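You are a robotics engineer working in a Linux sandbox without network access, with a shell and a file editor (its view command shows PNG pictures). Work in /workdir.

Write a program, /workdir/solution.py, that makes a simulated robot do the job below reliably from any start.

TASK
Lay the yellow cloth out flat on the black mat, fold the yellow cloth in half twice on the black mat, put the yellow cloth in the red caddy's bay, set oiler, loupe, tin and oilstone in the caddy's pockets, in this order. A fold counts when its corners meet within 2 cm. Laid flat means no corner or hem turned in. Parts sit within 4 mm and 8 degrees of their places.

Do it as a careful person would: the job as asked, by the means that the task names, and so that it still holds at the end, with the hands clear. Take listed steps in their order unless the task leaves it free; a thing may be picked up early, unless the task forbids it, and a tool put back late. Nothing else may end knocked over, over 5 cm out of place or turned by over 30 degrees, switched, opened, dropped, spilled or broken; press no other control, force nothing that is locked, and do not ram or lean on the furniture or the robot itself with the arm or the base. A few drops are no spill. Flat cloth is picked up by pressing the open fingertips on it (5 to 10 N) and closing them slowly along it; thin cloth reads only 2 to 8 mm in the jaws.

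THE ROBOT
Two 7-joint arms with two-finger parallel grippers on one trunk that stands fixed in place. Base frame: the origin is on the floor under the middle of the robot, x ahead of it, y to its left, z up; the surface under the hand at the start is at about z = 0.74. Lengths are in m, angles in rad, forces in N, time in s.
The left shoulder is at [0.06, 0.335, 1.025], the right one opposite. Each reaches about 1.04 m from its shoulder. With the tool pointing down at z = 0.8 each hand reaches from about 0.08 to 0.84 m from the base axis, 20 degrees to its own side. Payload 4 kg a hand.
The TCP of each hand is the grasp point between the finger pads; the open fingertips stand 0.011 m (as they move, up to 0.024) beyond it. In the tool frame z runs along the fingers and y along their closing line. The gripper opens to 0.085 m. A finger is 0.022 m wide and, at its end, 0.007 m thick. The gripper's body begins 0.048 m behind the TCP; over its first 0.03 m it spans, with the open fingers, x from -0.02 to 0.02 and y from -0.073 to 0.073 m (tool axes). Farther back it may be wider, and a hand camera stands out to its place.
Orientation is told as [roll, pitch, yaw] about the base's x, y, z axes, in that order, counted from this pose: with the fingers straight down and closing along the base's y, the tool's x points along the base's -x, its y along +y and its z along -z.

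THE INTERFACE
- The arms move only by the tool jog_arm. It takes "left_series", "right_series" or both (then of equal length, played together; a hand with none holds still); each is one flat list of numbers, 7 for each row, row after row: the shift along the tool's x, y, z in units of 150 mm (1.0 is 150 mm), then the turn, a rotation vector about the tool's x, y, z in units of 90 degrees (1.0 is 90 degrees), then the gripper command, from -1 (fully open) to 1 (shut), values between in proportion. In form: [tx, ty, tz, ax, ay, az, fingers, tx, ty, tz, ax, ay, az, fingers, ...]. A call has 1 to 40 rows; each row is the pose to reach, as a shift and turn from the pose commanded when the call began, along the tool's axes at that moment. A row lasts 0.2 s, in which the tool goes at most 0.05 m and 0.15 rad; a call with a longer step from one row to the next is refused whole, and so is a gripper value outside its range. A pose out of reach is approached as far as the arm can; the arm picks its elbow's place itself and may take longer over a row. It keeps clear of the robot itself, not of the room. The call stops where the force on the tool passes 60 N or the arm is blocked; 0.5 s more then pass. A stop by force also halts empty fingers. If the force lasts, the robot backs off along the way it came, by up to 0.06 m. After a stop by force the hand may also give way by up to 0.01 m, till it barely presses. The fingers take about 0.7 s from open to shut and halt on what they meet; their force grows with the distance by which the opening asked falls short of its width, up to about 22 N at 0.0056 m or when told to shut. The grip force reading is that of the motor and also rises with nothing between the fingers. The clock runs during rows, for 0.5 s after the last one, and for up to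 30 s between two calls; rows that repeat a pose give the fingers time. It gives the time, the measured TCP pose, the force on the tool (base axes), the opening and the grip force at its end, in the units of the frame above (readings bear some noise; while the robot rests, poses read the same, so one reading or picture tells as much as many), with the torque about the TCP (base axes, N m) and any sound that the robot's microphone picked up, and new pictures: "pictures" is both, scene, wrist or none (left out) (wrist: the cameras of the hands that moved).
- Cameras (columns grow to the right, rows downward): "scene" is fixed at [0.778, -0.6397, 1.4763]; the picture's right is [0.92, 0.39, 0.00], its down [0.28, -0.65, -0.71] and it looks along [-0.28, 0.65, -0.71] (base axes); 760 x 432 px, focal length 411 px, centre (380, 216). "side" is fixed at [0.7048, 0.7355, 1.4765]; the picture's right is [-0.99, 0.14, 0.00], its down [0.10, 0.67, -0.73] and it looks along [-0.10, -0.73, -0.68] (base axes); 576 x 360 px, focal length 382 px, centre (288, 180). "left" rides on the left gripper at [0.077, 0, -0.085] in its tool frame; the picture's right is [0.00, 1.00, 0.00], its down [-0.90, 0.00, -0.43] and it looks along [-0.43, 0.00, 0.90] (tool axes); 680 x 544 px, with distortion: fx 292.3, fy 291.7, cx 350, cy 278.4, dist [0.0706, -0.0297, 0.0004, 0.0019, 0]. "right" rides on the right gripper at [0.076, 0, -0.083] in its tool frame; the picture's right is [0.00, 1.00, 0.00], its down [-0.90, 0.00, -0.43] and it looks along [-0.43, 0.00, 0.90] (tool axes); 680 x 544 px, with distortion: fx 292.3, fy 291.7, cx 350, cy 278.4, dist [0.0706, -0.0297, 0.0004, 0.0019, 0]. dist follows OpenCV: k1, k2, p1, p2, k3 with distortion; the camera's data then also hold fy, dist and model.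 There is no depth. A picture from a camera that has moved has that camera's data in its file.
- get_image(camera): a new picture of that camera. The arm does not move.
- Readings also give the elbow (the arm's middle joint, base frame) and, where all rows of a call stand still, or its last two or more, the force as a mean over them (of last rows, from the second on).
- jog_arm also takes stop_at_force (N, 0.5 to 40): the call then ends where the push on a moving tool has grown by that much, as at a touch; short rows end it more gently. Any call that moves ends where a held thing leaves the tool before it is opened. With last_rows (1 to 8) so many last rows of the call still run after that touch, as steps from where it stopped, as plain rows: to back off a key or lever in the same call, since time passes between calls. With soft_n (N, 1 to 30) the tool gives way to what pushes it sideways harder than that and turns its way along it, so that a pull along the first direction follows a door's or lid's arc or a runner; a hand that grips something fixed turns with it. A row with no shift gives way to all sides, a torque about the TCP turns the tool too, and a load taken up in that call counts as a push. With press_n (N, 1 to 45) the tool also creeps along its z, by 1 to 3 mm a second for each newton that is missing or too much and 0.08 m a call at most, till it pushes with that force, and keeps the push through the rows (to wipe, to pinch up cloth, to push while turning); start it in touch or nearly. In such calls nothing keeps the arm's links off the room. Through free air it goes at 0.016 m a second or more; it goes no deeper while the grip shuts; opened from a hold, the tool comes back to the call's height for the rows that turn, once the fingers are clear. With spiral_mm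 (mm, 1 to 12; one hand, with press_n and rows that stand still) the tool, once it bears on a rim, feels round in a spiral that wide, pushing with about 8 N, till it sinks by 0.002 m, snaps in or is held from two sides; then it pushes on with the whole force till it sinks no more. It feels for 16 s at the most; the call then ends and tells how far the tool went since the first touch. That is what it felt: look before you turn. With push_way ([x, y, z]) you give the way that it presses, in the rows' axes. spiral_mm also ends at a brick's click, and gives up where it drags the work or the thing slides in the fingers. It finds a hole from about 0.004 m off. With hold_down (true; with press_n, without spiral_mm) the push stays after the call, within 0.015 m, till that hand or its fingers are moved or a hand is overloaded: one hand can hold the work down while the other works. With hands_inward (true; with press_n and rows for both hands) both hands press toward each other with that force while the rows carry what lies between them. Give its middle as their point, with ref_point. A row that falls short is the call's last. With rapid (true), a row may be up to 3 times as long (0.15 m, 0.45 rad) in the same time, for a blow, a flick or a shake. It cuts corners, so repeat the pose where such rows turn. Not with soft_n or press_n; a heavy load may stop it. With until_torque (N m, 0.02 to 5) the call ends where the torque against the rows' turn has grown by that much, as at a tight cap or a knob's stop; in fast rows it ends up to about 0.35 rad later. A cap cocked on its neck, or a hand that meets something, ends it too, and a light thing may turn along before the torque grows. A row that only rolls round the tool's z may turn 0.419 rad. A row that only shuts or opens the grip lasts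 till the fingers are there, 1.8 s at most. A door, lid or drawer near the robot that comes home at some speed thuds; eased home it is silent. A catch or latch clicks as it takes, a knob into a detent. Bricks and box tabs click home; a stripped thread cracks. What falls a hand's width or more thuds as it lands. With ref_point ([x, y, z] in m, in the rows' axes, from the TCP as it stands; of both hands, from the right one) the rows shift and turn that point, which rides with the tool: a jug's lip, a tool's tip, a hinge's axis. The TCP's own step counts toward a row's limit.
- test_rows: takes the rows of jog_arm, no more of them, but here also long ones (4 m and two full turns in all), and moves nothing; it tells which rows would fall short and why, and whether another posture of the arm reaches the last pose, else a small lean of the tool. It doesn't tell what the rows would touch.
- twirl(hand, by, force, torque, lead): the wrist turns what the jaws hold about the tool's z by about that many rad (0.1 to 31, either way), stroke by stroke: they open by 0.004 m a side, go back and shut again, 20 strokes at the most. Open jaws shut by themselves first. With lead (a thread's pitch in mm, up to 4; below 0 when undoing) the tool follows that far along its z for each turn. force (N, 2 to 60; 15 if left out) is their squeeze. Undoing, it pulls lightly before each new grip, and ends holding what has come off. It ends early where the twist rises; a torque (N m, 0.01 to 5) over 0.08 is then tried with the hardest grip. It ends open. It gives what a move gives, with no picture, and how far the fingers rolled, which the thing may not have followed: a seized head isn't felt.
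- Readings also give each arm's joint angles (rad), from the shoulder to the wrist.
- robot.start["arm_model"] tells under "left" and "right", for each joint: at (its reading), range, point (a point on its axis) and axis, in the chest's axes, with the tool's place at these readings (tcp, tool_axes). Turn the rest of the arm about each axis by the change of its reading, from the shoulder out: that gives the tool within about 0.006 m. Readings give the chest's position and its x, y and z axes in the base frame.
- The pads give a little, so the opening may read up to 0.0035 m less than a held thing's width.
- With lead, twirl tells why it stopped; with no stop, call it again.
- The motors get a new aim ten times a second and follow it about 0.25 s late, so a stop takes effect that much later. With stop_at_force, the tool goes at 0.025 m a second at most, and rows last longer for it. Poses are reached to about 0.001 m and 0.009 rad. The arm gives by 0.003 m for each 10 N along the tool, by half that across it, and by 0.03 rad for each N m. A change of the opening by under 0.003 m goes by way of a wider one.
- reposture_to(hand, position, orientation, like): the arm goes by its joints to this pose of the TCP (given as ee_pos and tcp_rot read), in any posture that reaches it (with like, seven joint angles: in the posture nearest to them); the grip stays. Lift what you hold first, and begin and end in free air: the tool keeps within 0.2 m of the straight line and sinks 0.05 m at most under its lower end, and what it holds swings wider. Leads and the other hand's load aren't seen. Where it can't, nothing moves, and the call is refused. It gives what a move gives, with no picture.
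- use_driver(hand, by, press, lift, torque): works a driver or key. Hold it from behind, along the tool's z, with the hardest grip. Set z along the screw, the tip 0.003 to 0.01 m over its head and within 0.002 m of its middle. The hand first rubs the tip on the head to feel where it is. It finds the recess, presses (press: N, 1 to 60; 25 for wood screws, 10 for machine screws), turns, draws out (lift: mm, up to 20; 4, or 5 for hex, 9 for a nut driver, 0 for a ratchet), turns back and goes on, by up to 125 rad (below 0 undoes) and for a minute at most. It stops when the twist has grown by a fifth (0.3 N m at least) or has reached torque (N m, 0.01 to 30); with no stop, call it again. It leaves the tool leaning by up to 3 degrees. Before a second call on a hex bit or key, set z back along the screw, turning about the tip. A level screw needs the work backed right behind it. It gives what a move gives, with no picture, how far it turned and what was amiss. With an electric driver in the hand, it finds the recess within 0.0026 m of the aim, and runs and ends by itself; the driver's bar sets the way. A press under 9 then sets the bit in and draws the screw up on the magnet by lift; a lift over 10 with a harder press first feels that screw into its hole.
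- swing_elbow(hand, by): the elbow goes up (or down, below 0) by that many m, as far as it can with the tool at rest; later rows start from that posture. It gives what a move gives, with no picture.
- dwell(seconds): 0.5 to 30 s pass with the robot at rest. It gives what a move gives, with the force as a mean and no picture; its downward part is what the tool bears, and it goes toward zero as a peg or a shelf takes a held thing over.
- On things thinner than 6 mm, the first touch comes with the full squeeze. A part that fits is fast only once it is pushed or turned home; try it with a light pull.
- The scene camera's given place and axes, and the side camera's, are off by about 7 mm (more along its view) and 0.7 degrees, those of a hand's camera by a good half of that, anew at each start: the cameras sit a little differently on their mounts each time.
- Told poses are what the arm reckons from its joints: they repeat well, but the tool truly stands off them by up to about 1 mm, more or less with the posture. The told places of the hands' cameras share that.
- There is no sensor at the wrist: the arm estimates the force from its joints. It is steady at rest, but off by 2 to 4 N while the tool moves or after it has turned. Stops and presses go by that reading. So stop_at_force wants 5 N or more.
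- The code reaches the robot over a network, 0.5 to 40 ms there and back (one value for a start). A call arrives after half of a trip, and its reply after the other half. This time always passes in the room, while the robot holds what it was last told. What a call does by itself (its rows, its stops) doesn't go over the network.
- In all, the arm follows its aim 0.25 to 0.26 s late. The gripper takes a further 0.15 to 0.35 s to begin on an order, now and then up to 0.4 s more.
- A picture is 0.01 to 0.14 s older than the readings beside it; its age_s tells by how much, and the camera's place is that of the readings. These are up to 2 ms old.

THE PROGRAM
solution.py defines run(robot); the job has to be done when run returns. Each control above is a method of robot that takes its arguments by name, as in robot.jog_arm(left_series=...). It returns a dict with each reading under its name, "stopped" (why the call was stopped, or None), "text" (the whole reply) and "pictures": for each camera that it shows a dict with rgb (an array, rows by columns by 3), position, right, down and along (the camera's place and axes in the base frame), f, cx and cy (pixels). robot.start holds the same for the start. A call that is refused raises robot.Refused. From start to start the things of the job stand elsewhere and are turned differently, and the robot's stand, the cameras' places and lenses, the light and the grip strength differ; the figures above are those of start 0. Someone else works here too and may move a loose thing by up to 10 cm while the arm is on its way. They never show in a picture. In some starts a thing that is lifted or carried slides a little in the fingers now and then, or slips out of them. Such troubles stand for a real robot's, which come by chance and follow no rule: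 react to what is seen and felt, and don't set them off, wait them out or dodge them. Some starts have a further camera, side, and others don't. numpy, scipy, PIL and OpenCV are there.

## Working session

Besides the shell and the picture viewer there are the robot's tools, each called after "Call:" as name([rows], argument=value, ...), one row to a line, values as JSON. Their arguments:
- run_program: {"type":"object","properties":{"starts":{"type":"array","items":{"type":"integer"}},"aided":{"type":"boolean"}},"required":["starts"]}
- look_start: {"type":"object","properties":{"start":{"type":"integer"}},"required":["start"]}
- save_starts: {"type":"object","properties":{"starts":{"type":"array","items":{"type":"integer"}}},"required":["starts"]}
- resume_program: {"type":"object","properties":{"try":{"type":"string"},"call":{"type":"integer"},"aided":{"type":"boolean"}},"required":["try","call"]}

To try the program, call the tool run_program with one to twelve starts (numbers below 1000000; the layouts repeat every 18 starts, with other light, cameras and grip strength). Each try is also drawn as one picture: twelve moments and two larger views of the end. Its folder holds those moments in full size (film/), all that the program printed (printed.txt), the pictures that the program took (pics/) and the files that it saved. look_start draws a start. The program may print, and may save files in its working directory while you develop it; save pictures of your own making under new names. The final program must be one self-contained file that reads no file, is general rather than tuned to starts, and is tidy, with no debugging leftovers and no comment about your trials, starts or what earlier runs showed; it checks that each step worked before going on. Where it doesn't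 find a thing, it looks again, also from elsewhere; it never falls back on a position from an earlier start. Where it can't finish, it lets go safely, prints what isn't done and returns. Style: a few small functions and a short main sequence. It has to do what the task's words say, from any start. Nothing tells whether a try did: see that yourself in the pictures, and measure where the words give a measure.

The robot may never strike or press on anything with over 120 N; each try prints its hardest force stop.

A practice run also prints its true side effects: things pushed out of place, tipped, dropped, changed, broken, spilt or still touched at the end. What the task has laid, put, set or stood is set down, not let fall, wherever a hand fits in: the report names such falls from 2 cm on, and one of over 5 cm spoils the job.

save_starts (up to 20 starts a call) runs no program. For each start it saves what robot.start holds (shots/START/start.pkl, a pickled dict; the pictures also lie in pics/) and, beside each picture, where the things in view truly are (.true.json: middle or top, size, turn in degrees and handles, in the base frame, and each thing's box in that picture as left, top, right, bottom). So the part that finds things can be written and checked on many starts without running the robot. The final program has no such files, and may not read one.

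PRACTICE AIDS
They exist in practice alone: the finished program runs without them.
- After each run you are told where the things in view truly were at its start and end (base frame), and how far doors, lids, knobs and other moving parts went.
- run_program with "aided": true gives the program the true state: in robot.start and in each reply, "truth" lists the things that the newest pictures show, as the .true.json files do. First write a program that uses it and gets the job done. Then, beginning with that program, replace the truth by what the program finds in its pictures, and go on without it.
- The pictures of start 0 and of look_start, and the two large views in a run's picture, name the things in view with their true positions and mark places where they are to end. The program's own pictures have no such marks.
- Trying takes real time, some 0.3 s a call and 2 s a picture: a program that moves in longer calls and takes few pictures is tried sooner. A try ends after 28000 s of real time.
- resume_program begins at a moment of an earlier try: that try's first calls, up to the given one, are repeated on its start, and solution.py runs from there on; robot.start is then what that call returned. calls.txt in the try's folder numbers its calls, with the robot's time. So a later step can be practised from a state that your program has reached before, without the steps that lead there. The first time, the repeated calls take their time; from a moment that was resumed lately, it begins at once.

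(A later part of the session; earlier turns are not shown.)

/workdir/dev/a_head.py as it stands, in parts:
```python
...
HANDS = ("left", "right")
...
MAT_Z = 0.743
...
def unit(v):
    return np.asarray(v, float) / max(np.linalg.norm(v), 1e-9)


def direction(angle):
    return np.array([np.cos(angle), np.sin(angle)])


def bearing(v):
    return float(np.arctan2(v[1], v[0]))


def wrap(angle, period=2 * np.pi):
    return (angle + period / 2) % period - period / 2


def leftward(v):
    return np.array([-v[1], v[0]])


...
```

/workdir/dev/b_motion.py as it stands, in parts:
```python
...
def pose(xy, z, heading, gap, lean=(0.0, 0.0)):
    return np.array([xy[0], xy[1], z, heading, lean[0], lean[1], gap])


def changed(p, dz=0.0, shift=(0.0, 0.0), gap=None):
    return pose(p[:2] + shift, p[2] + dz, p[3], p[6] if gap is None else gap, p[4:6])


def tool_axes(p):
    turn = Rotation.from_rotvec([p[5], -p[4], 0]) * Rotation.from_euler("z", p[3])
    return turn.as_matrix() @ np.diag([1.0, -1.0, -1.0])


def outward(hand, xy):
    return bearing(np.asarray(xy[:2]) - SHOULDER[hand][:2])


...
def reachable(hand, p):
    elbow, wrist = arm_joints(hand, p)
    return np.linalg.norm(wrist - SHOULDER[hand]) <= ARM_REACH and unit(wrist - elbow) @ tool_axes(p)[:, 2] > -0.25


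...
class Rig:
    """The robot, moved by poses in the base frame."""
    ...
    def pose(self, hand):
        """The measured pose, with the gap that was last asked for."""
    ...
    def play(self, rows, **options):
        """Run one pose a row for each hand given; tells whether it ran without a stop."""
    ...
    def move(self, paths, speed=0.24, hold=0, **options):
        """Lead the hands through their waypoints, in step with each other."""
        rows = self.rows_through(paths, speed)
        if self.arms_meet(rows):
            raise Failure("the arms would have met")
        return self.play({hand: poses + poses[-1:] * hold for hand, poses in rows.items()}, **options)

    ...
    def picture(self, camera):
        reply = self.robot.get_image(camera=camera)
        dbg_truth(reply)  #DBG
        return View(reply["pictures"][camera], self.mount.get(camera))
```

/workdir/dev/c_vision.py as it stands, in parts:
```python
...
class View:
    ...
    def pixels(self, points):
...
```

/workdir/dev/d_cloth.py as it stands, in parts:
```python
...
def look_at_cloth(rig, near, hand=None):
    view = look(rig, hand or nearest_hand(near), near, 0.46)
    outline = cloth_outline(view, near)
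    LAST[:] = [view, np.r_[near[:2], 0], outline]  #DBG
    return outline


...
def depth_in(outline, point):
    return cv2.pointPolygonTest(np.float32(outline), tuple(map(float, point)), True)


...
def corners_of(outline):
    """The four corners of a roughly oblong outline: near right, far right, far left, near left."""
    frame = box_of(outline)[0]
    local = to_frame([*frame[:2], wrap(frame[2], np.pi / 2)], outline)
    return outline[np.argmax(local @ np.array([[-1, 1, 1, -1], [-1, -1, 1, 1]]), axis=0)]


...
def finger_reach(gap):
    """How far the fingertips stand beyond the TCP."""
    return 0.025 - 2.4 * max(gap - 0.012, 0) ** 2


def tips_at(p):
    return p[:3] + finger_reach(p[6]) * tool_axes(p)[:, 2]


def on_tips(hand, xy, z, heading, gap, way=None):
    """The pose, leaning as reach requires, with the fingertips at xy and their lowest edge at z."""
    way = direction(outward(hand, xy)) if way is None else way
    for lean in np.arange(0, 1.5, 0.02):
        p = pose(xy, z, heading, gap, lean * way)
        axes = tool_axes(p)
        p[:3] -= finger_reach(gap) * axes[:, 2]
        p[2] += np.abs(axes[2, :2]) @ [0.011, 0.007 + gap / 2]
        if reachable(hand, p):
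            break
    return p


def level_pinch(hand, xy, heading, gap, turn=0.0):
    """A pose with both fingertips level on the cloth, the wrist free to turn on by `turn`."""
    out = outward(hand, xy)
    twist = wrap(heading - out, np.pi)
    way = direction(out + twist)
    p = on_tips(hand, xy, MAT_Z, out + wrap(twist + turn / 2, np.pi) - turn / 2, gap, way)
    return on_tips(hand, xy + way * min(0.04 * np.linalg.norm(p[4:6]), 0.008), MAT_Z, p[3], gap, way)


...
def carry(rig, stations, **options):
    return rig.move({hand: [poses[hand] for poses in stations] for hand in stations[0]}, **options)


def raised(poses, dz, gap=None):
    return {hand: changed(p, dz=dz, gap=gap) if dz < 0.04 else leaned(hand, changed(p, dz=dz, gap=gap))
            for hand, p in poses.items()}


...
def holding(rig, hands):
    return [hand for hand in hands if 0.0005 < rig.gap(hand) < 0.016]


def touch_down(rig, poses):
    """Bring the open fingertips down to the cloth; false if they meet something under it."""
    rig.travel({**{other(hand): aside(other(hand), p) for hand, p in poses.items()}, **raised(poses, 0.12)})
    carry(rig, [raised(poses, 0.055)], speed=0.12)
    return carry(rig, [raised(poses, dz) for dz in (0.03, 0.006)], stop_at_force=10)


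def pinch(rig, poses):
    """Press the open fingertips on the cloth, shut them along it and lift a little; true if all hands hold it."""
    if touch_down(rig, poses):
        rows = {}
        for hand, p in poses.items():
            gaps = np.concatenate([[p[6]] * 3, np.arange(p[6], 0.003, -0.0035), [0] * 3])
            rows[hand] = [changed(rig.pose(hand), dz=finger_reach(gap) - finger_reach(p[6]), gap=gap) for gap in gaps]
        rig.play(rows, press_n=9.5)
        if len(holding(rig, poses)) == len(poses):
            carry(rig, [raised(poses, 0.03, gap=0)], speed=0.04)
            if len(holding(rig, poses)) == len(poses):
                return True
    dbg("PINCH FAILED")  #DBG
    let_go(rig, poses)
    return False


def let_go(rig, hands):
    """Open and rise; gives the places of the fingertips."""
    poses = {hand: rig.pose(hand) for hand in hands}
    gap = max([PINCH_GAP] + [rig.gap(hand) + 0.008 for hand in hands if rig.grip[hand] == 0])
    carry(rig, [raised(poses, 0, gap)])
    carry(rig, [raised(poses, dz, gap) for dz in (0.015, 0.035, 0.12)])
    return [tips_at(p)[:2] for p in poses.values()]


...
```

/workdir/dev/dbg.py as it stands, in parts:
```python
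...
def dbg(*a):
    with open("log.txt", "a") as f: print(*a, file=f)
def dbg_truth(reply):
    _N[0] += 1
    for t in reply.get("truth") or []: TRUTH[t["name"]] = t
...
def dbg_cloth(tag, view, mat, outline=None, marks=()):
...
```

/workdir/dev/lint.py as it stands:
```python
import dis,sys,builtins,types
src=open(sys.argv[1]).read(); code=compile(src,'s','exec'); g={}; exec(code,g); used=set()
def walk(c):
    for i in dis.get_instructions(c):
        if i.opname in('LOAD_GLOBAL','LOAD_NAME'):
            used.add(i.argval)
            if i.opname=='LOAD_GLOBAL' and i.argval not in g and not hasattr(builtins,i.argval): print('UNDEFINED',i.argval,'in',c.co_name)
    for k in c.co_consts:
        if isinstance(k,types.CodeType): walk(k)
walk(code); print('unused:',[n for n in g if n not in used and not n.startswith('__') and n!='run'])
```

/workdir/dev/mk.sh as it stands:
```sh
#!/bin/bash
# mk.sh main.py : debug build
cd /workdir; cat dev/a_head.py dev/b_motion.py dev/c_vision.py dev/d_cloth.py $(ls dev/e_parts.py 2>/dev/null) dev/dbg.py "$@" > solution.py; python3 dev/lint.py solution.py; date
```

```bash
cd /workdir; python3 - <<'E'
import re
s=open('dev/d_cloth.py').read()
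a=s.index('def on_tips('); b=s.index('def level_pinch')
s=s[:a]+'''def tips_pose(xy, z, heading, gap, lean):
    """The pose with the fingertips at xy and their lowest edge at z."""
    p = pose(xy, z, heading, gap, lean)
    axes = tool_axes(p)
    p[:3] -= finger_reach(gap) * axes[:, 2]
    p[2] += np.abs(axes[2, :2]) @ [0.011, 0.007 + gap / 2]
    return p


def on_tips(hand, xy, z, heading, gap, way=None, lean=(0.0, 0.0)):
    """The same, with as much added lean, outward or along `way`, as reach requires."""
    way = direction(outward(hand, xy)) if way is None else way
    for more in np.arange(0, 1.5, 0.02):
        p = tips_pose(xy, z, heading, gap, lean + more * way)
        if reachable(hand, p):
            break
    return p


'''+s[b:]
a=s.index('def pinch(rig'); b=s.index('def let_go')
s=s[:a]+'''def shut_along(rig, gaps):
    """Press the fingertips down and shut them slowly from these openings; false if the call was cut short."""
    rows = {}
    for hand, gap in gaps.items():
        steps = np.concatenate([[gap] * 2, np.linspace(gap, 0, int(max(gaps.values()) / 0.0035) + 2), [0] * 2])
        rows[hand] = [changed(rig.pose(hand), dz=finger_reach(step) - finger_reach(gap), gap=step) for step in steps]
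    return rig.play(rows, press_n=9)


def rise(rig, hands, *heights, gap=None, **options):
    return carry(rig, [raised({hand: rig.pose(hand) for hand in hands}, dz, gap) for dz in heights], **options)


def pinch(rig, poses):
    """Press the open fingertips on the cloth, shut them along it and lift a little; true if all hands hold it."""
    if touch_down(rig, poses):
        any(shut_along(rig, {hand: rig.gap(hand) for hand in poses}) for _ in range(4))
        if len(holding(rig, poses)) == len(poses):
            rise(rig, poses, 0.022, gap=0, speed=0.04)
            if len(holding(rig, poses)) == len(poses):
                return True
    dbg("PINCH FAILED")  #DBG
    let_go(rig, poses)
    return False


'''+s[b:]
open('dev/d_cloth.py','w').write(s)
E
cat >> dev/dbg.py <<'E'

def guarded(main):
    def run(robot):
        try: main(robot)
        except Exception:
            import traceback; dbg("EXC", traceback.format_exc())
    return run

def resumed(robot):
    rig = Rig(robot); dbg_truth(robot.start); _N[0] = CALL
    rig.mount = {h: np.array(m) for h, m in zip(HANDS, MOUNTS)}
    return rig, np.array(MAT)
E
cat > dev/res.py <<'E'
import sys,re
# res.py TRY CALL : constants for a resumed run -> /tmp/res.py
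L=open(f'/workdir/runs/{sys.argv[1]}/log.txt').read()
m=[eval(x)[:6] for x in re.findall(r'^mount (\[.*?\])',L,re.M)]
open('/tmp/res.py','w').write(f"\nMOUNTS={m}\nMAT={re.search(r'^mat (.*?])',L,re.M)[1]}\nCALL={sys.argv[2]}\n"+'\n'.join(sys.argv[3:])+'\n')
E
cat > dev/e8.py <<'E'

def corner_spot(corners, k, heading, gap, margin=0.003):
    hems = [unit(corners[(k + s) % 4] - corners[k]) for s in (1, -1)]
    return corners[k] + sum(hem * max(abs(hem @ leftward(direction(heading))) * (gap / 2 + 0.002) + margin, 0.013) for hem in hems)

@guarded
def run(robot):
    rig, mat = resumed(robot)
    o = look_at_cloth(rig, mat); c = corners_of(o)
    poses, paths = {}, {}
    for hand, k, j, (dev, yawpart, pitch) in zip(HANDS, (3, 0), (2, 1), VAR):
        sgn = 1 if hand == "left" else -1
        heading = bearing(c.mean(0) - c[k]) + dev * sgn
        spot = corner_spot(c, k, heading, GAP)
        way = unit(c[j] - c[k]); mid = (c[j] + c[k]) / 2
        target = spot - 2 * ((spot - mid) @ way) * way
        yaw = wrap(2 * (bearing(way) + np.pi / 2) - 2 * heading, np.pi if dev > 0.3 else 2 * np.pi) * yawpart
        poses[hand] = on_tips(hand, spot, MAT_Z, heading, GAP, direction(heading), pitch * direction(heading))
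        paths[hand] = [on_tips(hand, spot + t * (target - spot), MAT_Z + h, heading + np.clip(1.3 * t - .15, 0, 1) * yaw, 0, lean=(1 - t) * poses[hand][4:6])
                       for t, h in ((0.02, 0.02), (0.15, 0.06), (0.35, 0.095), (0.5, 0.105), (0.65, 0.098), (0.85, 0.06), (0.97, 0.025), (1, 0.006))]
    dbg_cloth("fold", *LAST, [tips_at(p) for p in poses.values()])
    if pinch(rig, poses):
        rig.move(paths, speed=0.08, pictures="wrist")
        dbg("HELD", TRUTH["yellow cloth"]["own_corners"])
        let_go(rig, HANDS)
    look_at_cloth(rig, mat); dbg_cloth("after", *LAST)
E
python3 dev/res.py 010_start1 148 "GAP=0.036" "VAR=[(0,1,0),(0,0,0)]"; dev/mk.sh /tmp/res.py dev/e8.py
```

```text
unused: ['find_mat', 'calibrate', 'spread', 'fold_once', 'fold_again', 'stow']
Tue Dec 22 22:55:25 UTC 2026
```

Call:
resume_program(try="010_start1", call=148, aided=true)

```text
start 1: the program ran to its end; ended at 398 s after 12 calls; force stops 0; side effects: none; picture: runs/011_start1/film.png
truly, at the start (base frame, m): yellow cloth middle [0.387, -0.197, 0.756], its own corners [[0.313, -0.264, 0.741], [0.369, -0.156, 0.741], [0.421, -0.118, 0.762], [0.328, -0.276, 0.744]], 25% lying open; black mat top [0.67, 0.095, 0.743], turned -90.0 degrees; red caddy's bay top [0.732, -0.26, 0.744], turned -90.0 degrees; black loupe middle [0.413, -0.075, 0.76], turned -11.0 degrees; small oiler middle [0.525, -0.432, 0.799], turned 89.0 degrees; marking blue tin middle [0.468, -0.208, 0.756], turned -169.0 degrees; orange oilstone middle [0.483, -0.337, 0.752], turned 46.0 degrees; red caddy middle [0.7, -0.26, 0.755], turned -90.0 degrees; blue plug middle [0.682, -0.483, 0.751], turned -90.0 degrees; blue lead middle [0.562, -0.525, 0.746]; blue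 plug middle [0.682, -0.567, 0.751], turned -90.0 degrees; yellow plug middle [0.682, -0.633, 0.751], turned -90.0 degrees; yellow lead middle [0.562, -0.675, 0.746]
truly, at the end (base frame, m): yellow cloth middle [0.713, 0.08, 0.748], its own corners [[0.748, 0.229, 0.744], [0.712, 0.201, 0.751], [0.739, -0.061, 0.778], [0.752, -0.067, 0.744]], 44% lying open; black mat top [0.67, 0.095, 0.743], turned -90.0 degrees; red caddy's bay top [0.732, -0.26, 0.744], turned -90.0 degrees; black loupe middle [0.413, -0.075, 0.76], turned -11.0 degrees; small oiler middle [0.525, -0.432, 0.799], turned 89.0 degrees; marking blue tin middle [0.468, -0.208, 0.756], turned -169.0 degrees; orange oilstone middle [0.483, -0.337, 0.752], turned 46.0 degrees; red caddy middle [0.7, -0.26, 0.755], turned -90.0 degrees; blue lead middle [0.562, -0.525, 0.746]; blue plug middle [0.682, -0.483, 0.751], turned -90.0 degrees
truly, parts that move: door lever turns from 0 (shut) to 40 (open) degrees: -0 at the start, -0 to -0 on the way, -0 at the end
```

```bash
cd /workdir; cut -c1-300 runs/011*/log.txt; ls runs/011*/pics; cat dev/mont.py
```

```text
  #149 t=372.2 real=928  | l [0.618, 0.117, 1.115, -0.37, 0.079, -0.036] gap=0.085 F=[0.6, -0.7, -1.4] | r [0.449, -0.263, 1.0, 0.185, 0.004, -0.001] gap=0.085 F=[-0.6, -0.3, -1.2]
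CLOTH fold [[0.759, 0.226, 0.744], [0.486, 0.214, 0.744], [0.491, -0.077, 0.747], [0.764, -0.068, 0.744]] 1.0 0.751 hems [0.273, 0.291, 0.273, 0.294] {}
  #151 t=375.1 real=932  | r [0.51, -0.058, 0.887, 0.83, -0.008, 0.002] gap=0.0355 F=[-1.4, 0.4, -0.4] | l [0.51, 0.2, 0.886, -0.814, 0.01, -0.003] gap=0.0359 F=[0.0, 0.1, -0.3]
  #152 t=376.9 real=934  | l [0.509, 0.199, 0.822, -0.805, -0.002, 0.002] gap=0.0359 F=[1.7, -2.0, -0.5] | r [0.508, -0.056, 0.822, 0.838, 0.0, -0.003] gap=0.0355 F=[0.4, 0.4, 0.6]
  #153 t=379.5 real=936 {'stop_at_force': 10} | l [0.509, 0.2, 0.772, -0.805, -0.002, 0.002] gap=0.0359 F=[-2.0, 2.5, -0.1] | r [0.508, -0.057, 0.771, 0.838, 0.0, -0.003] gap=0.0355 F=[-0.4, 0.5, 1.1]
  #154 t=383.6 real=950 {'press_n': 9} | l [0.51, 0.196, 0.769, -0.814, 0.003, -0.006] gap=0.0023 F=[-2.5, -2.5, 9.5] | r [0.509, -0.054, 0.769, 0.842, 0.005, 0.009] gap=0.0023 F=[-0.7, 2.8, 9.1]
  #155 t=385.2 real=957  | l [0.509, 0.197, 0.784, -0.811, -0.005, -0.005] gap=0.002 F=[-1.2, -1.5, -1.3] MISS 0.006 q=[0.129, 0.733, -0.232, 1.761, 0.239, 0.677, 0.318] | r [0.508, -0.055, 0.786, 0.842, 0.003, 0.007] gap=0.0023 F=[1.3, 4.1, -0.5]
  #156 t=390.5 real=983 {'pictures': 'wrist'} | l [0.741, 0.208, 0.775, -2.27, 0.005, -0.002] gap=0.002 F=[1.1, -2.7, 2.0] | r [0.742, -0.052, 0.774, 0.839, 0.086, 0.036] gap=0.0023 F=[-1.3, 3.9, 0.3]
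HELD [[0.747, 0.23, 0.744], [0.716, 0.218, 0.755], [0.726, -0.069, 0.757], [0.753, -0.067, 0.744]]
  #157 t=392.9 real=994  | l [0.742, 0.207, 0.776, -2.27, 0.007, -0.002] gap=0.0378 F=[1.0, 2.4, 0.7] | r [0.742, -0.05, 0.775, 0.843, 0.083, 0.04] gap=0.0382 F=[-0.1, 0.0, -0.4]
  #158 t=394.3 real=999  | l [0.741, 0.21, 0.894, -2.269, 0.001, 0.002] gap=0.0378 F=[1.0, 2.5, 2.4] | r [0.741, -0.055, 0.894, 0.827, 0.151, 0.049] gap=0.0382 F=[0.2, 0.6, -0.1]
  #159 t=398.1 real=1003  | l [0.619, 0.116, 1.114, -0.366, 0.085, -0.029] gap=0.085 F=[-0.9, 1.4, 0.0] | r [0.451, -0.264, 1.001, 0.182, 0.001, 0.003] gap=0.085 F=[0.0, -1.0, 0.1]
CLOTH after [[0.748, 0.229, 0.744], [0.712, 0.201, 0.751], [0.739, -0.061, 0.778], [0.752, -0.067, 0.744]] 0.44 0.778 hems [0.046, 0.265, 0.037, 0.296] {}
181_left.json
181_left.png
183_left.json
183_left.png
190_left.json
190_left.png
190_right.json
190_right.png
194_left.json
194_left.png
import sys,cv2,numpy as np,glob
# mont.py out cols width files...
out,cols,w=sys.argv[1],int(sys.argv[2]),int(sys.argv[3])
ims=[]
for f in sys.argv[4:]:
    im=cv2.imread(f)
    if im is None: continue
    s=w/im.shape[1]
    im=cv2.resize(im,(w,int(im.shape[0]*s)),interpolation=cv2.INTER_AREA if s<1 else cv2.INTER_CUBIC)
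    lab=f.replace('runs/','').replace('/pics','').replace('.png','').replace('.jpg','').replace('start','s')
    cv2.putText(im,lab,(4,14),0,0.45,(0,255,0),1)
    ims.append(im)
H=max(i.shape[0] for i in ims)
ims=[np.pad(i,((0,H-i.shape[0]),(0,0),(0,0))) for i in ims]
while len(ims)%cols: ims.append(ims[0]*0)
cv2.imwrite(out,np.vstack([np.hstack(ims[i:i+cols]) for i in range(0,len(ims),cols)]))
```

```bash
cd /workdir; R=runs/011_start1; python3 dev/mont.py /tmp/m.png 3 560 $R/pics/190_left.png $R/pics/190_right.png $R/d02.jpg
```

```text
(no output)
```

View /tmp/m.png

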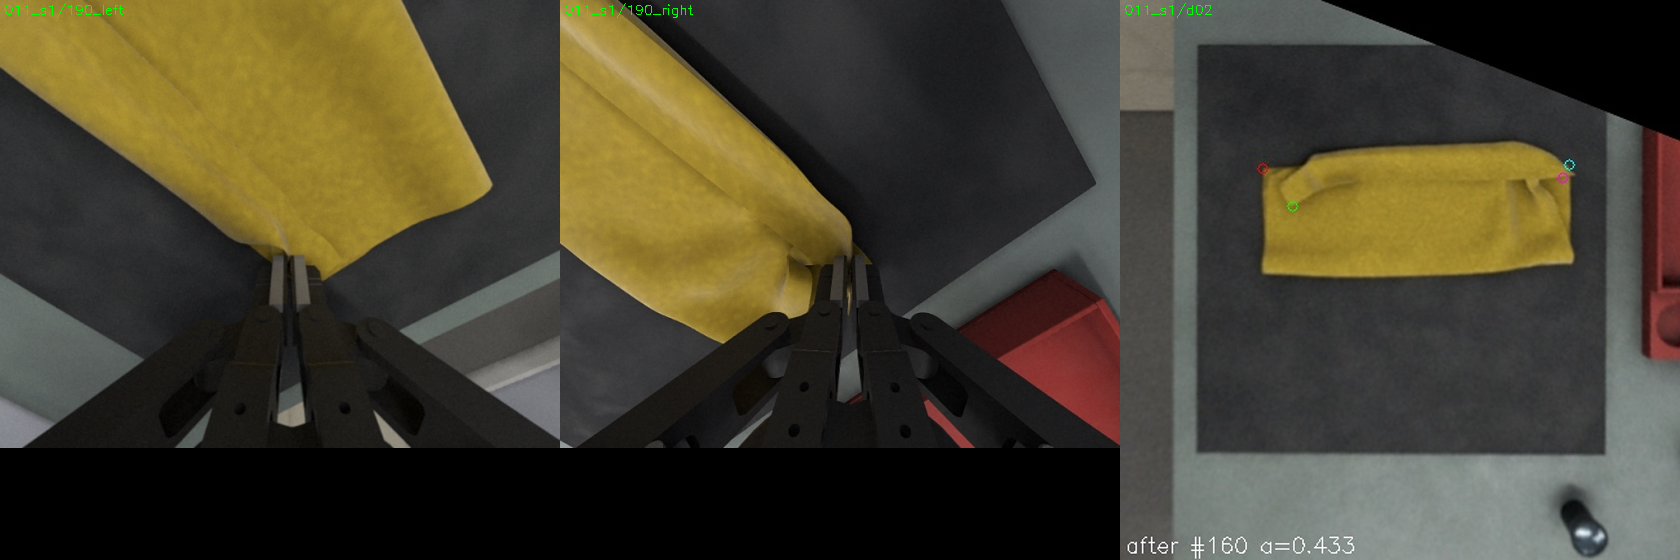

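```bash
cd /workdir; python3 - <<'E'
s=open('dev/d_cloth.py').read()
a=s.index('def shut_along'); b=s.index('def rise')
s=s[:a]+'''def shut_along(rig, creep):
    """Press the fingertips down and shut them slowly, each hand going along with the cloth that it gathers."""
    rows, count = {}, int(max(map(rig.gap, creep)) / 0.0035) + 2
    for hand, way in creep.items():
        gap = rig.gap(hand)
        rows[hand] = [changed(rig.pose(hand), finger_reach(step) - finger_reach(gap), (gap - step) / 2 * way, step)
                      for step in np.pad(np.linspace(gap, 0, count), 2, "edge")]
    return rig.play(rows, press_n=9)


'''+s[b:]
s=s.replace('def pinch(rig, poses):','def pinch(rig, poses, creep=None):').replace('shut_along(rig, {hand: rig.gap(hand) for hand in poses})','shut_along(rig, creep or dict.fromkeys(poses, np.zeros(2)))')
open('dev/d_cloth.py','w').write(s)
E
cat > dev/e8.py <<'E'

@guarded
def run(robot):
    rig, mat = resumed(robot)
    o = look_at_cloth(rig, mat); c = corners_of(o)
    poses, paths, creep = {}, {}, {}
    for hand, k, j, n, (gap, u, v, dev, pitch, over) in zip(HANDS, (3, 0), (2, 1), (0, 3), VAR):
        sgn = 1 if hand == "left" else -1
        way = unit(c[j] - c[k]); mid = (c[j] + c[k]) / 2; hem = unit(c[n] - c[k])
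        heading = bearing(way) - sgn * dev
        spot = c[k] + u * way + (v + gap / 2) * hem
        creep[hand] = hem
        poses[hand] = on_tips(hand, spot, MAT_Z, heading, gap, direction(heading), pitch * direction(heading))
        spot = spot + gap / 2 * hem
        target = spot - 2 * ((spot - mid) @ way) * way + over * way
        paths[hand] = [on_tips(hand, spot + t * (target - spot), MAT_Z + h, heading, 0, lean=(1 - t) * poses[hand][4:6])
                       for t, h in ((0.04, 0.02), (0.2, 0.06), (0.38, 0.09), (0.5, 0.1), (0.65, 0.09), (0.85, 0.055), (0.97, 0.022), (1, 0.006))]
    dbg_cloth("fold", *LAST, [tips_at(p) for p in poses.values()])
    if pinch(rig, poses, creep):
        rig.move(paths, speed=0.08, pictures="wrist")
        dbg("HELD", TRUTH["yellow cloth"]["own_corners"])
        let_go(rig, HANDS)
    look_at_cloth(rig, mat); dbg_cloth("after", *LAST)
E
cat > dev/last.sh <<'E'
#!/bin/bash
# short report of the newest run
cd /workdir; R=$(ls -d runs/* | tail -1)
grep -E "^(CLOTH|HELD|PINCH|SLIP|EXC|[A-Za-z]*Error|  File|Failure)|press_n|stopped" $R/log.txt | sed -E 's/real=[0-9]+//; s/ \{\}$//' | cut -c1-${1:-230}
E
chmod +x dev/last.sh
python3 dev/res.py 010_start1 148 "VAR=[(0.03,0.006,0.002,0,0,0.004),(0.024,0.003,0.0,0,0.6,0.004)]"; dev/mk.sh /tmp/res.py dev/e8.py
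```

```text
unused: ['find_mat', 'calibrate', 'spread', 'fold_once', 'fold_again', 'stow']
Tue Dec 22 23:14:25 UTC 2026
```

Call:
resume_program(try="010_start1", call=148, aided=true)

```text
start 1: the program ran to its end; ended at 387 s after 10 calls; force stops 0; side effects: none; picture: runs/012_start1/film.png
truly, at the start (base frame, m): yellow cloth middle [0.387, -0.197, 0.756], its own corners [[0.313, -0.264, 0.741], [0.369, -0.156, 0.741], [0.421, -0.118, 0.762], [0.328, -0.276, 0.744]], 25% lying open; black mat top [0.67, 0.095, 0.743], turned -90.0 degrees; red caddy's bay top [0.732, -0.26, 0.744], turned -90.0 degrees; black loupe middle [0.413, -0.075, 0.76], turned -11.0 degrees; small oiler middle [0.525, -0.432, 0.799], turned 89.0 degrees; marking blue tin middle [0.468, -0.208, 0.756], turned -169.0 degrees; orange oilstone middle [0.483, -0.337, 0.752], turned 46.0 degrees; red caddy middle [0.7, -0.26, 0.755], turned -90.0 degrees; blue plug middle [0.682, -0.483, 0.751], turned -90.0 degrees; blue lead middle [0.562, -0.525, 0.746]; blue plug middle [0.682, -0.567, 0.751], turned -90.0 degrees; yellow plug middle [0.682, -0.633, 0.751], turned -90.0 degrees; yellow lead middle [0.562, -0.675, 0.746]
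truly, at the end (base frame, m): yellow cloth middle [0.623, 0.075, 0.745], its own corners [[0.745, 0.232, 0.744], [0.484, 0.204, 0.744], [0.496, -0.08, 0.748], [0.764, -0.063, 0.744]], 97% lying open; black mat top [0.67, 0.095, 0.743], turned -90.0 degrees; red caddy's bay top [0.732, -0.26, 0.744], turned -90.0 degrees; black loupe middle [0.413, -0.075, 0.76], turned -11.0 degrees; small oiler middle [0.525, -0.432, 0.799], turned 89.0 degrees; marking blue tin middle [0.468, -0.208, 0.756], turned -169.0 degrees; orange oilstone middle [0.483, -0.337, 0.752], turned 46.0 degrees; red caddy middle [0.7, -0.26, 0.755], turned -90.0 degrees; blue lead middle [0.562, -0.525, 0.746]; blue plug middle [0.682, -0.483, 0.751], turned -90.0 degrees
```

```bash
cd /workdir; dev/last.sh; R=$(ls -d runs/* | tail -1); python3 dev/mont.py /tmp/m.png 3 500 $(ls $R/pics/*.png | tail -3 | head -2) $R/d02.jpg
```

```text
CLOTH fold [[0.759, 0.226, 0.744], [0.486, 0.214, 0.744], [0.491, -0.077, 0.747], [0.764, -0.068, 0.744]] 1.0 0.751 hems [0.273, 0.291, 0.273, 0.294]
  #154 t=381.8  {'press_n': 9} | l [0.501, 0.188, 0.768, 0.032, 0.005, 0.004] gap=0.0023 F=[-0.9, 3.4, 7.6] | r [0.487, -0.052, 0.769, 0.028, 0.601, 0.019] gap=0.0 F=[-2.3, -4.3, 8.2]
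PINCH FAILED
CLOTH after [[0.745, 0.232, 0.744], [0.484, 0.204, 0.744], [0.496, -0.08, 0.748], [0.764, -0.063, 0.744]] 0.97 0.757 hems [0.262, 0.284, 0.269, 0.296]
```

View /tmp/m.png

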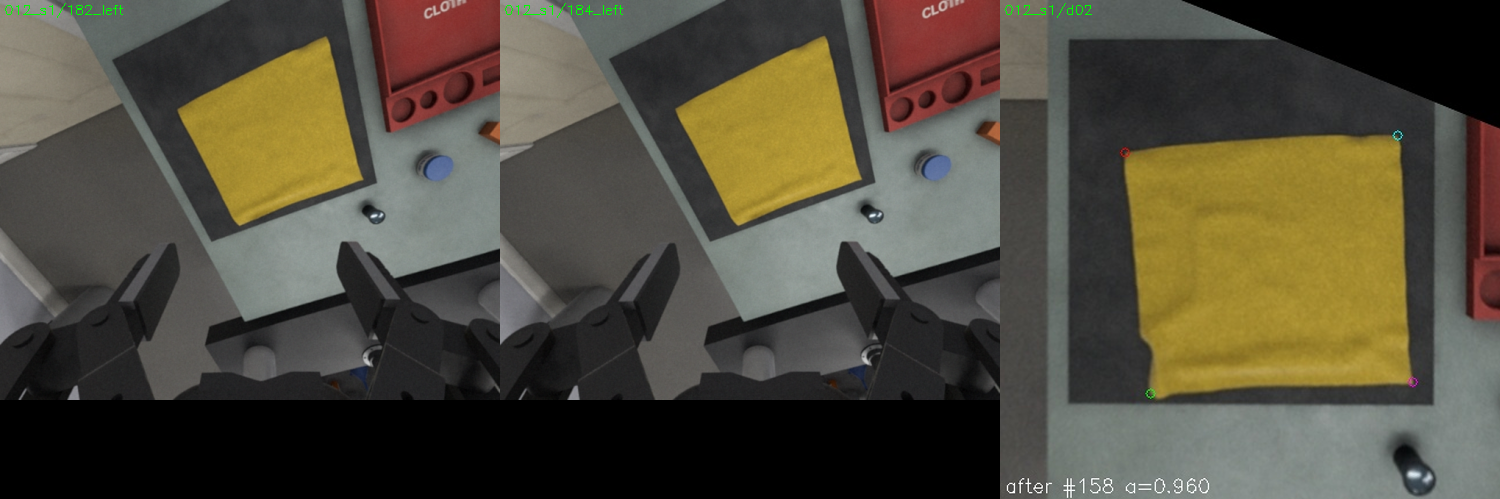

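```bash
cd /workdir; python3 dev/res.py 010_start1 148 "VAR=[(0.03,0.006,0.002,0,0,0.004),(0.022,0.006,0.001,0,0.0,0.004)]"; dev/mk.sh /tmp/res.py dev/e8.py >/dev/null
```

```text
(no output)
```

Call:
resume_program(try="010_start1", call=148, aided=true)

```text
start 1: the program ran to its end; ended at 388 s after 10 calls; force stops 0; side effects: none; picture: runs/013_start1/film.png
truly, at the start (base frame, m): yellow cloth middle [0.387, -0.197, 0.756], its own corners [[0.313, -0.264, 0.741], [0.369, -0.156, 0.741], [0.421, -0.118, 0.762], [0.328, -0.276, 0.744]], 25% lying open; black mat top [0.67, 0.095, 0.743], turned -90.0 degrees; red caddy's bay top [0.732, -0.26, 0.744], turned -90.0 degrees; black loupe middle [0.413, -0.075, 0.76], turned -11.0 degrees; small oiler middle [0.525, -0.432, 0.799], turned 89.0 degrees; marking blue tin middle [0.468, -0.208, 0.756], turned -169.0 degrees; orange oilstone middle [0.483, -0.337, 0.752], turned 46.0 degrees; red caddy middle [0.7, -0.26, 0.755], turned -90.0 degrees; blue plug middle [0.682, -0.483, 0.751], turned -90.0 degrees; blue lead middle [0.562, -0.525, 0.746]; blue plug middle [0.682, -0.567, 0.751], turned -90.0 degrees; yellow plug middle [0.682, -0.633, 0.751], turned -90.0 degrees; yellow lead middle [0.562, -0.675, 0.746]
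truly, at the end (base frame, m): yellow cloth middle [0.621, 0.077, 0.745], its own corners [[0.744, 0.234, 0.744], [0.477, 0.204, 0.744], [0.491, -0.071, 0.748], [0.762, -0.061, 0.744]], 97% lying open; black mat top [0.67, 0.095, 0.743], turned -90.0 degrees; red caddy's bay top [0.732, -0.26, 0.744], turned -90.0 degrees; black loupe middle [0.413, -0.075, 0.76], turned -11.0 degrees; small oiler middle [0.525, -0.432, 0.799], turned 89.0 degrees; marking blue tin middle [0.468, -0.208, 0.756], turned -169.0 degrees; orange oilstone middle [0.483, -0.337, 0.752], turned 46.0 degrees; red caddy middle [0.7, -0.26, 0.755], turned -90.0 degrees; blue lead middle [0.562, -0.525, 0.746]; blue plug middle [0.682, -0.483, 0.751], turned -90.0 degrees
```

```bash
cd /workdir; dev/last.sh; R=$(ls -d runs/* | tail -1); python3 dev/mont.py /tmp/m.png 3 500 $(ls $R/pics/*.png | tail -3 | head -2) $R/d02.jpg
```

```text
CLOTH fold [[0.759, 0.226, 0.744], [0.486, 0.214, 0.744], [0.491, -0.077, 0.747], [0.764, -0.068, 0.744]] 1.0 0.751 hems [0.273, 0.291, 0.273, 0.294]
  #154 t=382.8  {'press_n': 9} | l [0.501, 0.188, 0.768, 0.037, 0.005, 0.005] gap=0.0023 F=[-0.9, 4.2, 8.7] | r [0.499, -0.052, 0.768, 0.03, 0.009, -0.002] gap=0.0 F=[-1.6, -2.0, 11.2]
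PINCH FAILED
CLOTH after [[0.744, 0.234, 0.744], [0.477, 0.204, 0.744], [0.491, -0.071, 0.748], [0.762, -0.061, 0.744]] 0.97 0.759 hems [0.269, 0.275, 0.271, 0.296]
```

View /tmp/m.png

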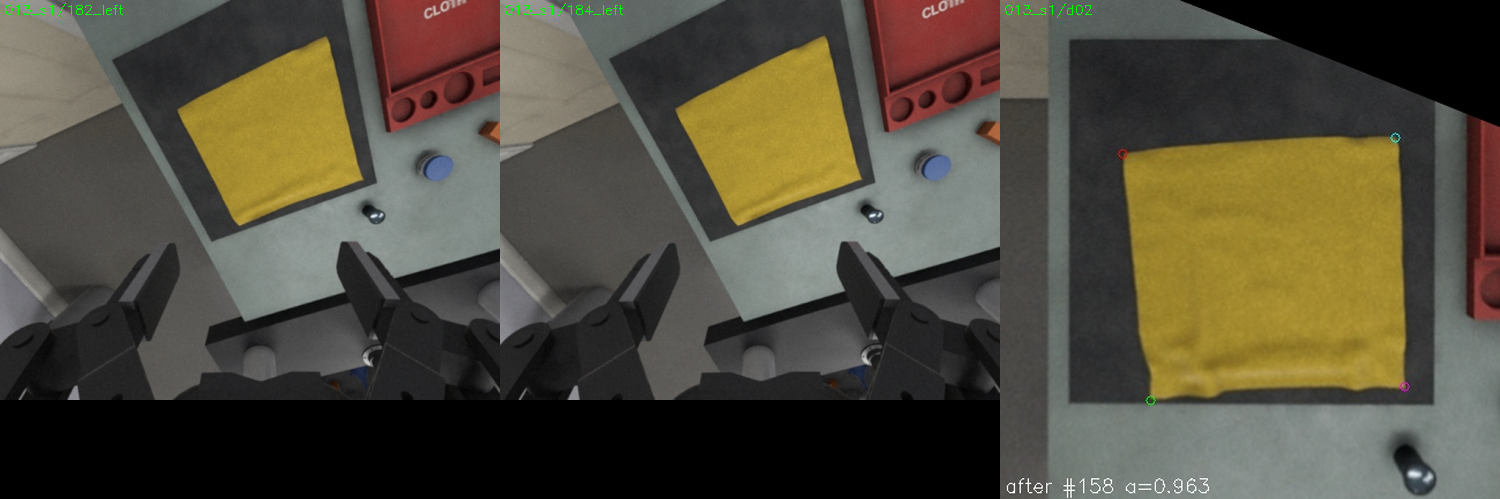

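```bash
cd /workdir; python3 dev/res.py 010_start1 148 "VAR=[(0.03,0.006,0.002,0,0,0.004),(0.036,0.007,0.002,0,0.0,0.004)]"; dev/mk.sh /tmp/res.py dev/e8.py >/dev/null
```

```text
(no output)
```

Call:
resume_program(try="010_start1", call=148, aided=true)

```text
start 1: the program ran to its end; ended at 396 s after 12 calls; force stops 0; side effects: none; picture: runs/014_start1/film.png
truly, at the start (base frame, m): yellow cloth middle [0.387, -0.197, 0.756], its own corners [[0.313, -0.264, 0.741], [0.369, -0.156, 0.741], [0.421, -0.118, 0.762], [0.328, -0.276, 0.744]], 25% lying open; black mat top [0.67, 0.095, 0.743], turned -90.0 degrees; red caddy's bay top [0.732, -0.26, 0.744], turned -90.0 degrees; black loupe middle [0.413, -0.075, 0.76], turned -11.0 degrees; small oiler middle [0.525, -0.432, 0.799], turned 89.0 degrees; marking blue tin middle [0.468, -0.208, 0.756], turned -169.0 degrees; orange oilstone middle [0.483, -0.337, 0.752], turned 46.0 degrees; red caddy middle [0.7, -0.26, 0.755], turned -90.0 degrees; blue plug middle [0.682, -0.483, 0.751], turned -90.0 degrees; blue lead middle [0.562, -0.525, 0.746]; blue plug middle [0.682, -0.567, 0.751], turned -90.0 degrees; yellow plug middle [0.682, -0.633, 0.751], turned -90.0 degrees; yellow lead middle [0.562, -0.675, 0.746]
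truly, at the end (base frame, m): yellow cloth middle [0.721, 0.08, 0.749], its own corners [[0.748, 0.232, 0.744], [0.737, 0.2, 0.761], [0.74, -0.036, 0.764], [0.759, -0.063, 0.744]], 44% lying open; black mat top [0.67, 0.095, 0.743], turned -90.0 degrees; red caddy's bay top [0.732, -0.26, 0.744], turned -90.0 degrees; black loupe middle [0.413, -0.075, 0.76], turned -11.0 degrees; small oiler middle [0.525, -0.432, 0.799], turned 89.0 degrees; marking blue tin middle [0.468, -0.208, 0.756], turned -169.0 degrees; orange oilstone middle [0.483, -0.337, 0.752], turned 46.0 degrees; red caddy middle [0.7, -0.26, 0.755], turned -90.0 degrees; blue lead middle [0.562, -0.525, 0.746]; blue plug middle [0.682, -0.483, 0.751], turned -90.0 degrees
truly, parts that move: door lever turns from 0 (shut) to 40 (open) degrees: -0 at the start, -0 to -0 on the way, -0 at the end
```

```bash
cd /workdir; dev/last.sh; R=$(ls -d runs/* | tail -1); python3 dev/mont.py /tmp/m.png 3 500 $(ls $R/pics/*.png | tail -3 | head -2) $R/d02.jpg
```

```text
CLOTH fold [[0.759, 0.226, 0.744], [0.486, 0.214, 0.744], [0.491, -0.077, 0.747], [0.764, -0.068, 0.744]] 1.0 0.751 hems [0.273, 0.291, 0.273, 0.294]
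  #154 t=383.1  {'press_n': 9} | l [0.5, 0.187, 0.768, 0.034, 0.005, 0.002] gap=0.002 F=[-1.6, 5.4, 10.2] | r [0.501, -0.039, 0.769, 0.036, 0.005, -0.002] gap=0.0016 F=[-0.5, -4.2, 9.4]
HELD [[0.748, 0.233, 0.744], [0.745, 0.2, 0.748], [0.739, -0.03, 0.747], [0.759, -0.064, 0.744]]
CLOTH after [[0.748, 0.232, 0.744], [0.737, 0.2, 0.761], [0.74, -0.036, 0.764], [0.759, -0.063, 0.744]] 0.44 0.779 hems [0.038, 0.236, 0.039, 0.295]
```

View /tmp/m.png

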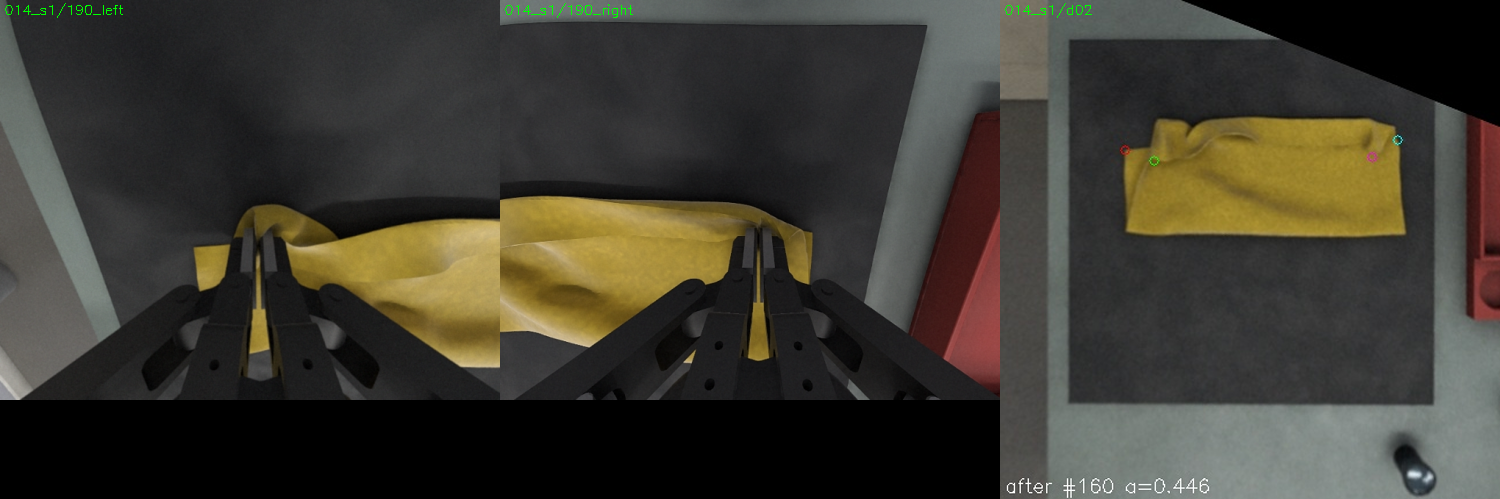

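```bash
cd /workdir; ls runs/010_start1/pics | head -5; cat > dev/e9.py <<'E'

def probe(rig, tag):
    v = rig.picture("scene")
    c = np.array(TRUTH["yellow cloth"]["own_corners"]); t = np.mean([tips_at(rig.pose(h)) for h in HANDS if rig.grip[h] == 0] or [[0, 0, 0]], 0)
    dbg("HELD", tag, "tip", np.round(t * 1000 - [0, 0, 743]).astype(int).tolist(), np.round((c - [t[0], t[1], MAT_Z]) * 1000).astype(int).tolist())
    u = v.pixels(np.array([*MAT[:2], 0.79])).astype(int)
    _N[1] += 1
    cv2.imwrite(f"p{_N[1]:02d}.jpg", v.rgb[max(u[1] - 60, 0):u[1] + 70, u[0] - 95:u[0] + 95, ::-1], [1, 98])

@guarded
def run(robot):
    rig, mat = resumed(robot)
    o = look_at_cloth(rig, mat); c = corners_of(o)
    middles = c[2:].mean(0), c[:2].mean(0)
    line = unit(middles[0] - middles[1]); way = -leftward(line)
    poses = {}
    for hand, middle, side in zip(HANDS, middles, (1, -1)):
        poses[hand] = level_pinch(hand, middle - side * (INSET - depth_in(o, middle)) * line + BIAS * way, bearing(line), GAP)
    if pinch(rig, poses):
        for seg in PATH:
            rig.move({hand: [on_tips(hand, tips_at(p)[:2] + x * way, MAT_Z + h, p[3], 0, lean=lean * way) for x, h, lean in seg] for hand, p in poses.items()}, speed=0.1)
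            probe(rig, str(seg[-1]))
        let_go(rig, HANDS)
    look_at_cloth(rig, mat); dbg_cloth("after", *LAST)
E
python3 dev/res.py 010_start1 148 "GAP=0.04; INSET=0.012; BIAS=0.002" "PATH=[[(0.08,0.085,0)],[(0.03,0.08,0.2)],[(-0.02,0.05,0.4)],[(-0.07,0.02,0.6)],[(-0.14,0.014,0.6)]]"; dev/mk.sh /tmp/res.py dev/e9.py >/dev/null
```

```text
000_left.json
000_left.png
000_right.json
000_right.png
000_scene.json
```

Call:
resume_program(try="010_start1", call=148, aided=true)

```text
start 1: the program ran to its end; ended at 398 s after 21 calls; force stops 0; side effects: none; picture: runs/015_start1/film.png
truly, at the start (base frame, m): yellow cloth middle [0.387, -0.197, 0.756], its own corners [[0.313, -0.264, 0.741], [0.369, -0.156, 0.741], [0.421, -0.118, 0.762], [0.328, -0.276, 0.744]], 25% lying open; black mat top [0.67, 0.095, 0.743], turned -90.0 degrees; red caddy's bay top [0.732, -0.26, 0.744], turned -90.0 degrees; black loupe middle [0.413, -0.075, 0.76], turned -11.0 degrees; small oiler middle [0.525, -0.432, 0.799], turned 89.0 degrees; marking blue tin middle [0.468, -0.208, 0.756], turned -169.0 degrees; orange oilstone middle [0.483, -0.337, 0.752], turned 46.0 degrees; red caddy middle [0.7, -0.26, 0.755], turned -90.0 degrees; blue plug middle [0.682, -0.483, 0.751], turned -90.0 degrees; blue lead middle [0.562, -0.525, 0.746]; blue plug middle [0.682, -0.567, 0.751], turned -90.0 degrees; yellow plug middle [0.682, -0.633, 0.751], turned -90.0 degrees; yellow lead middle [0.562, -0.675, 0.746]
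truly, at the end (base frame, m): yellow cloth middle [0.538, 0.074, 0.746], its own corners [[0.607, 0.223, 0.744], [0.525, 0.217, 0.744], [0.526, -0.075, 0.745], [0.607, -0.071, 0.744]], 51% lying open; black mat top [0.67, 0.095, 0.743], turned -90.0 degrees; red caddy's bay top [0.732, -0.26, 0.744], turned -90.0 degrees; black loupe middle [0.4, -0.076, 0.76], turned -11.0 degrees; small oiler middle [0.525, -0.432, 0.799], turned 89.0 degrees; marking blue tin middle [0.468, -0.208, 0.756], turned -169.0 degrees; orange oilstone middle [0.483, -0.337, 0.752], turned 46.0 degrees; red caddy middle [0.7, -0.26, 0.755], turned -90.0 degrees; blue lead middle [0.562, -0.525, 0.746]; blue plug middle [0.682, -0.483, 0.751], turned -90.0 degrees
```

```bash
cd /workdir; dev/last.sh; R=$(ls -d runs/* | tail -1); python3 dev/mont.py /tmp/m.png 3 440 $R/p*.jpg $R/d*.jpg
```

```text
  #154 t=383.6  {'press_n': 9} | l [0.627, 0.211, 0.768, -1.573, 0.002, -0.0] gap=0.0023 F=[-2.2, -0.5, 7.7] | r [0.629, -0.058, 0.769, 1.586, 0.011, 0.004] gap=0.0023 F=[-0.4, 0.6, 8.5]
HELD (0.08, 0.085, 0) tip [708, 77, 84] [[37, 148, 1], [-74, 138, 1], [-73, -153, 3], [44, -146, 1]]
HELD (0.03, 0.08, 0.2) tip [658, 77, 82] [[77, 146, 1], [-24, 138, 1], [-23, -152, 6], [76, -147, 1]]
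HELD (-0.02, 0.05, 0.4) tip [608, 76, 52] [[104, 149, 1], [20, 140, 1], [23, -151, 6], [106, -145, 1]]
HELD (-0.07, 0.02, 0.6) tip [558, 76, 24] [[119, 147, 1], [36, 140, 1], [35, -151, 4], [116, -147, 1]]
HELD (-0.14, 0.014, 0.6) tip [488, 76, 18] [[119, 148, 1], [37, 141, 1], [38, -151, 3], [119, -147, 1]]
CLOTH after [[0.607, 0.223, 0.744], [0.525, 0.217, 0.744], [0.526, -0.075, 0.745], [0.607, -0.071, 0.744]] 0.51 0.761 hems [0.082, 0.292, 0.081, 0.294]
```

View /tmp/m.png

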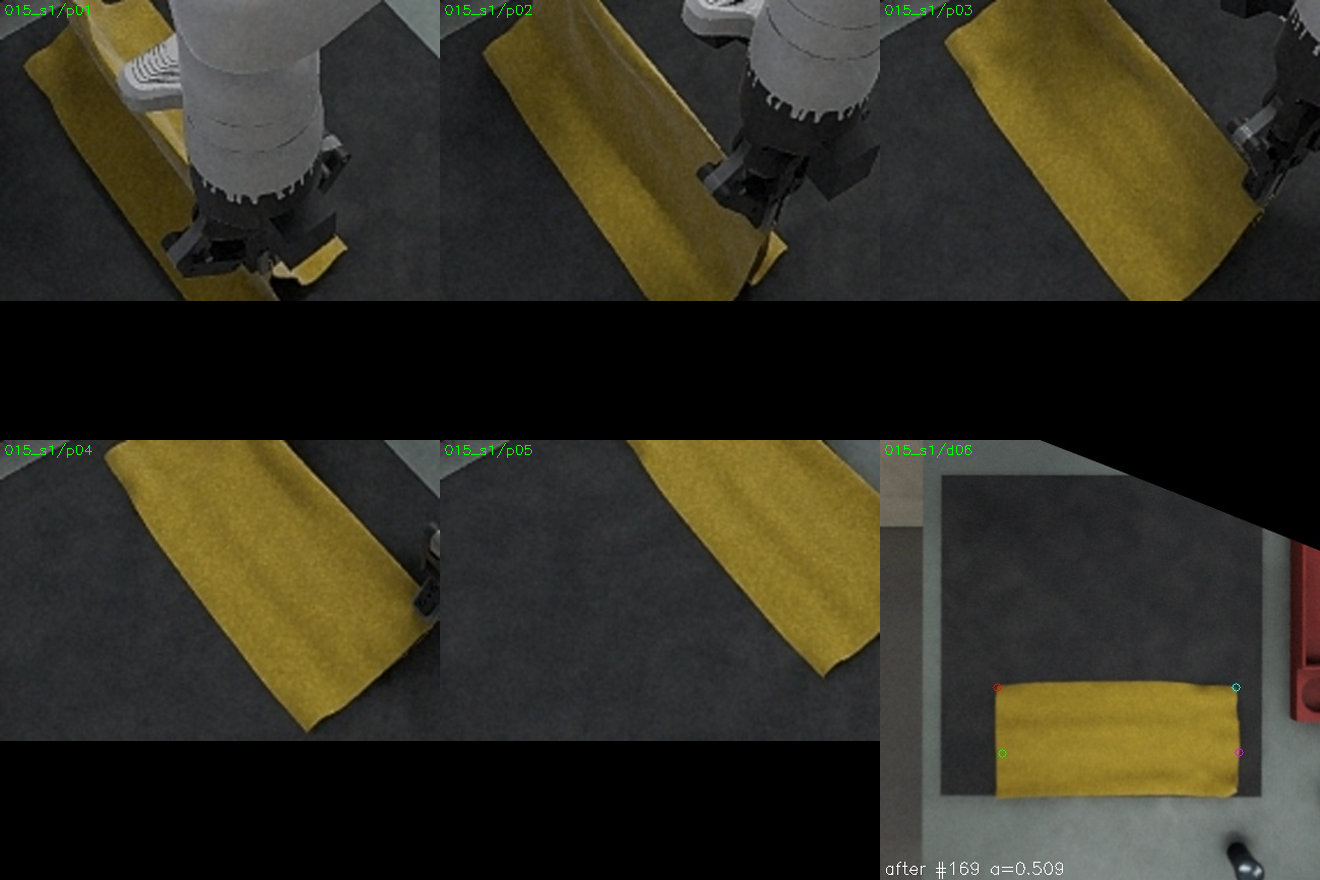

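```bash
cd /workdir; python3 dev/res.py 010_start1 148 "GAP=0.04; INSET=0.012; BIAS=0.002" "PATH=[[(0.11,0.102,0)],[(0.06,0.102,0.1)],[(0.02,0.102,0.2)],[(-0.02,0.098,0.3)],[(-0.07,0.06,0.45)],[(-0.115,0.014,0.6)]]"; dev/mk.sh /tmp/res.py dev/e9.py >/dev/null
```

```text
(no output)
```

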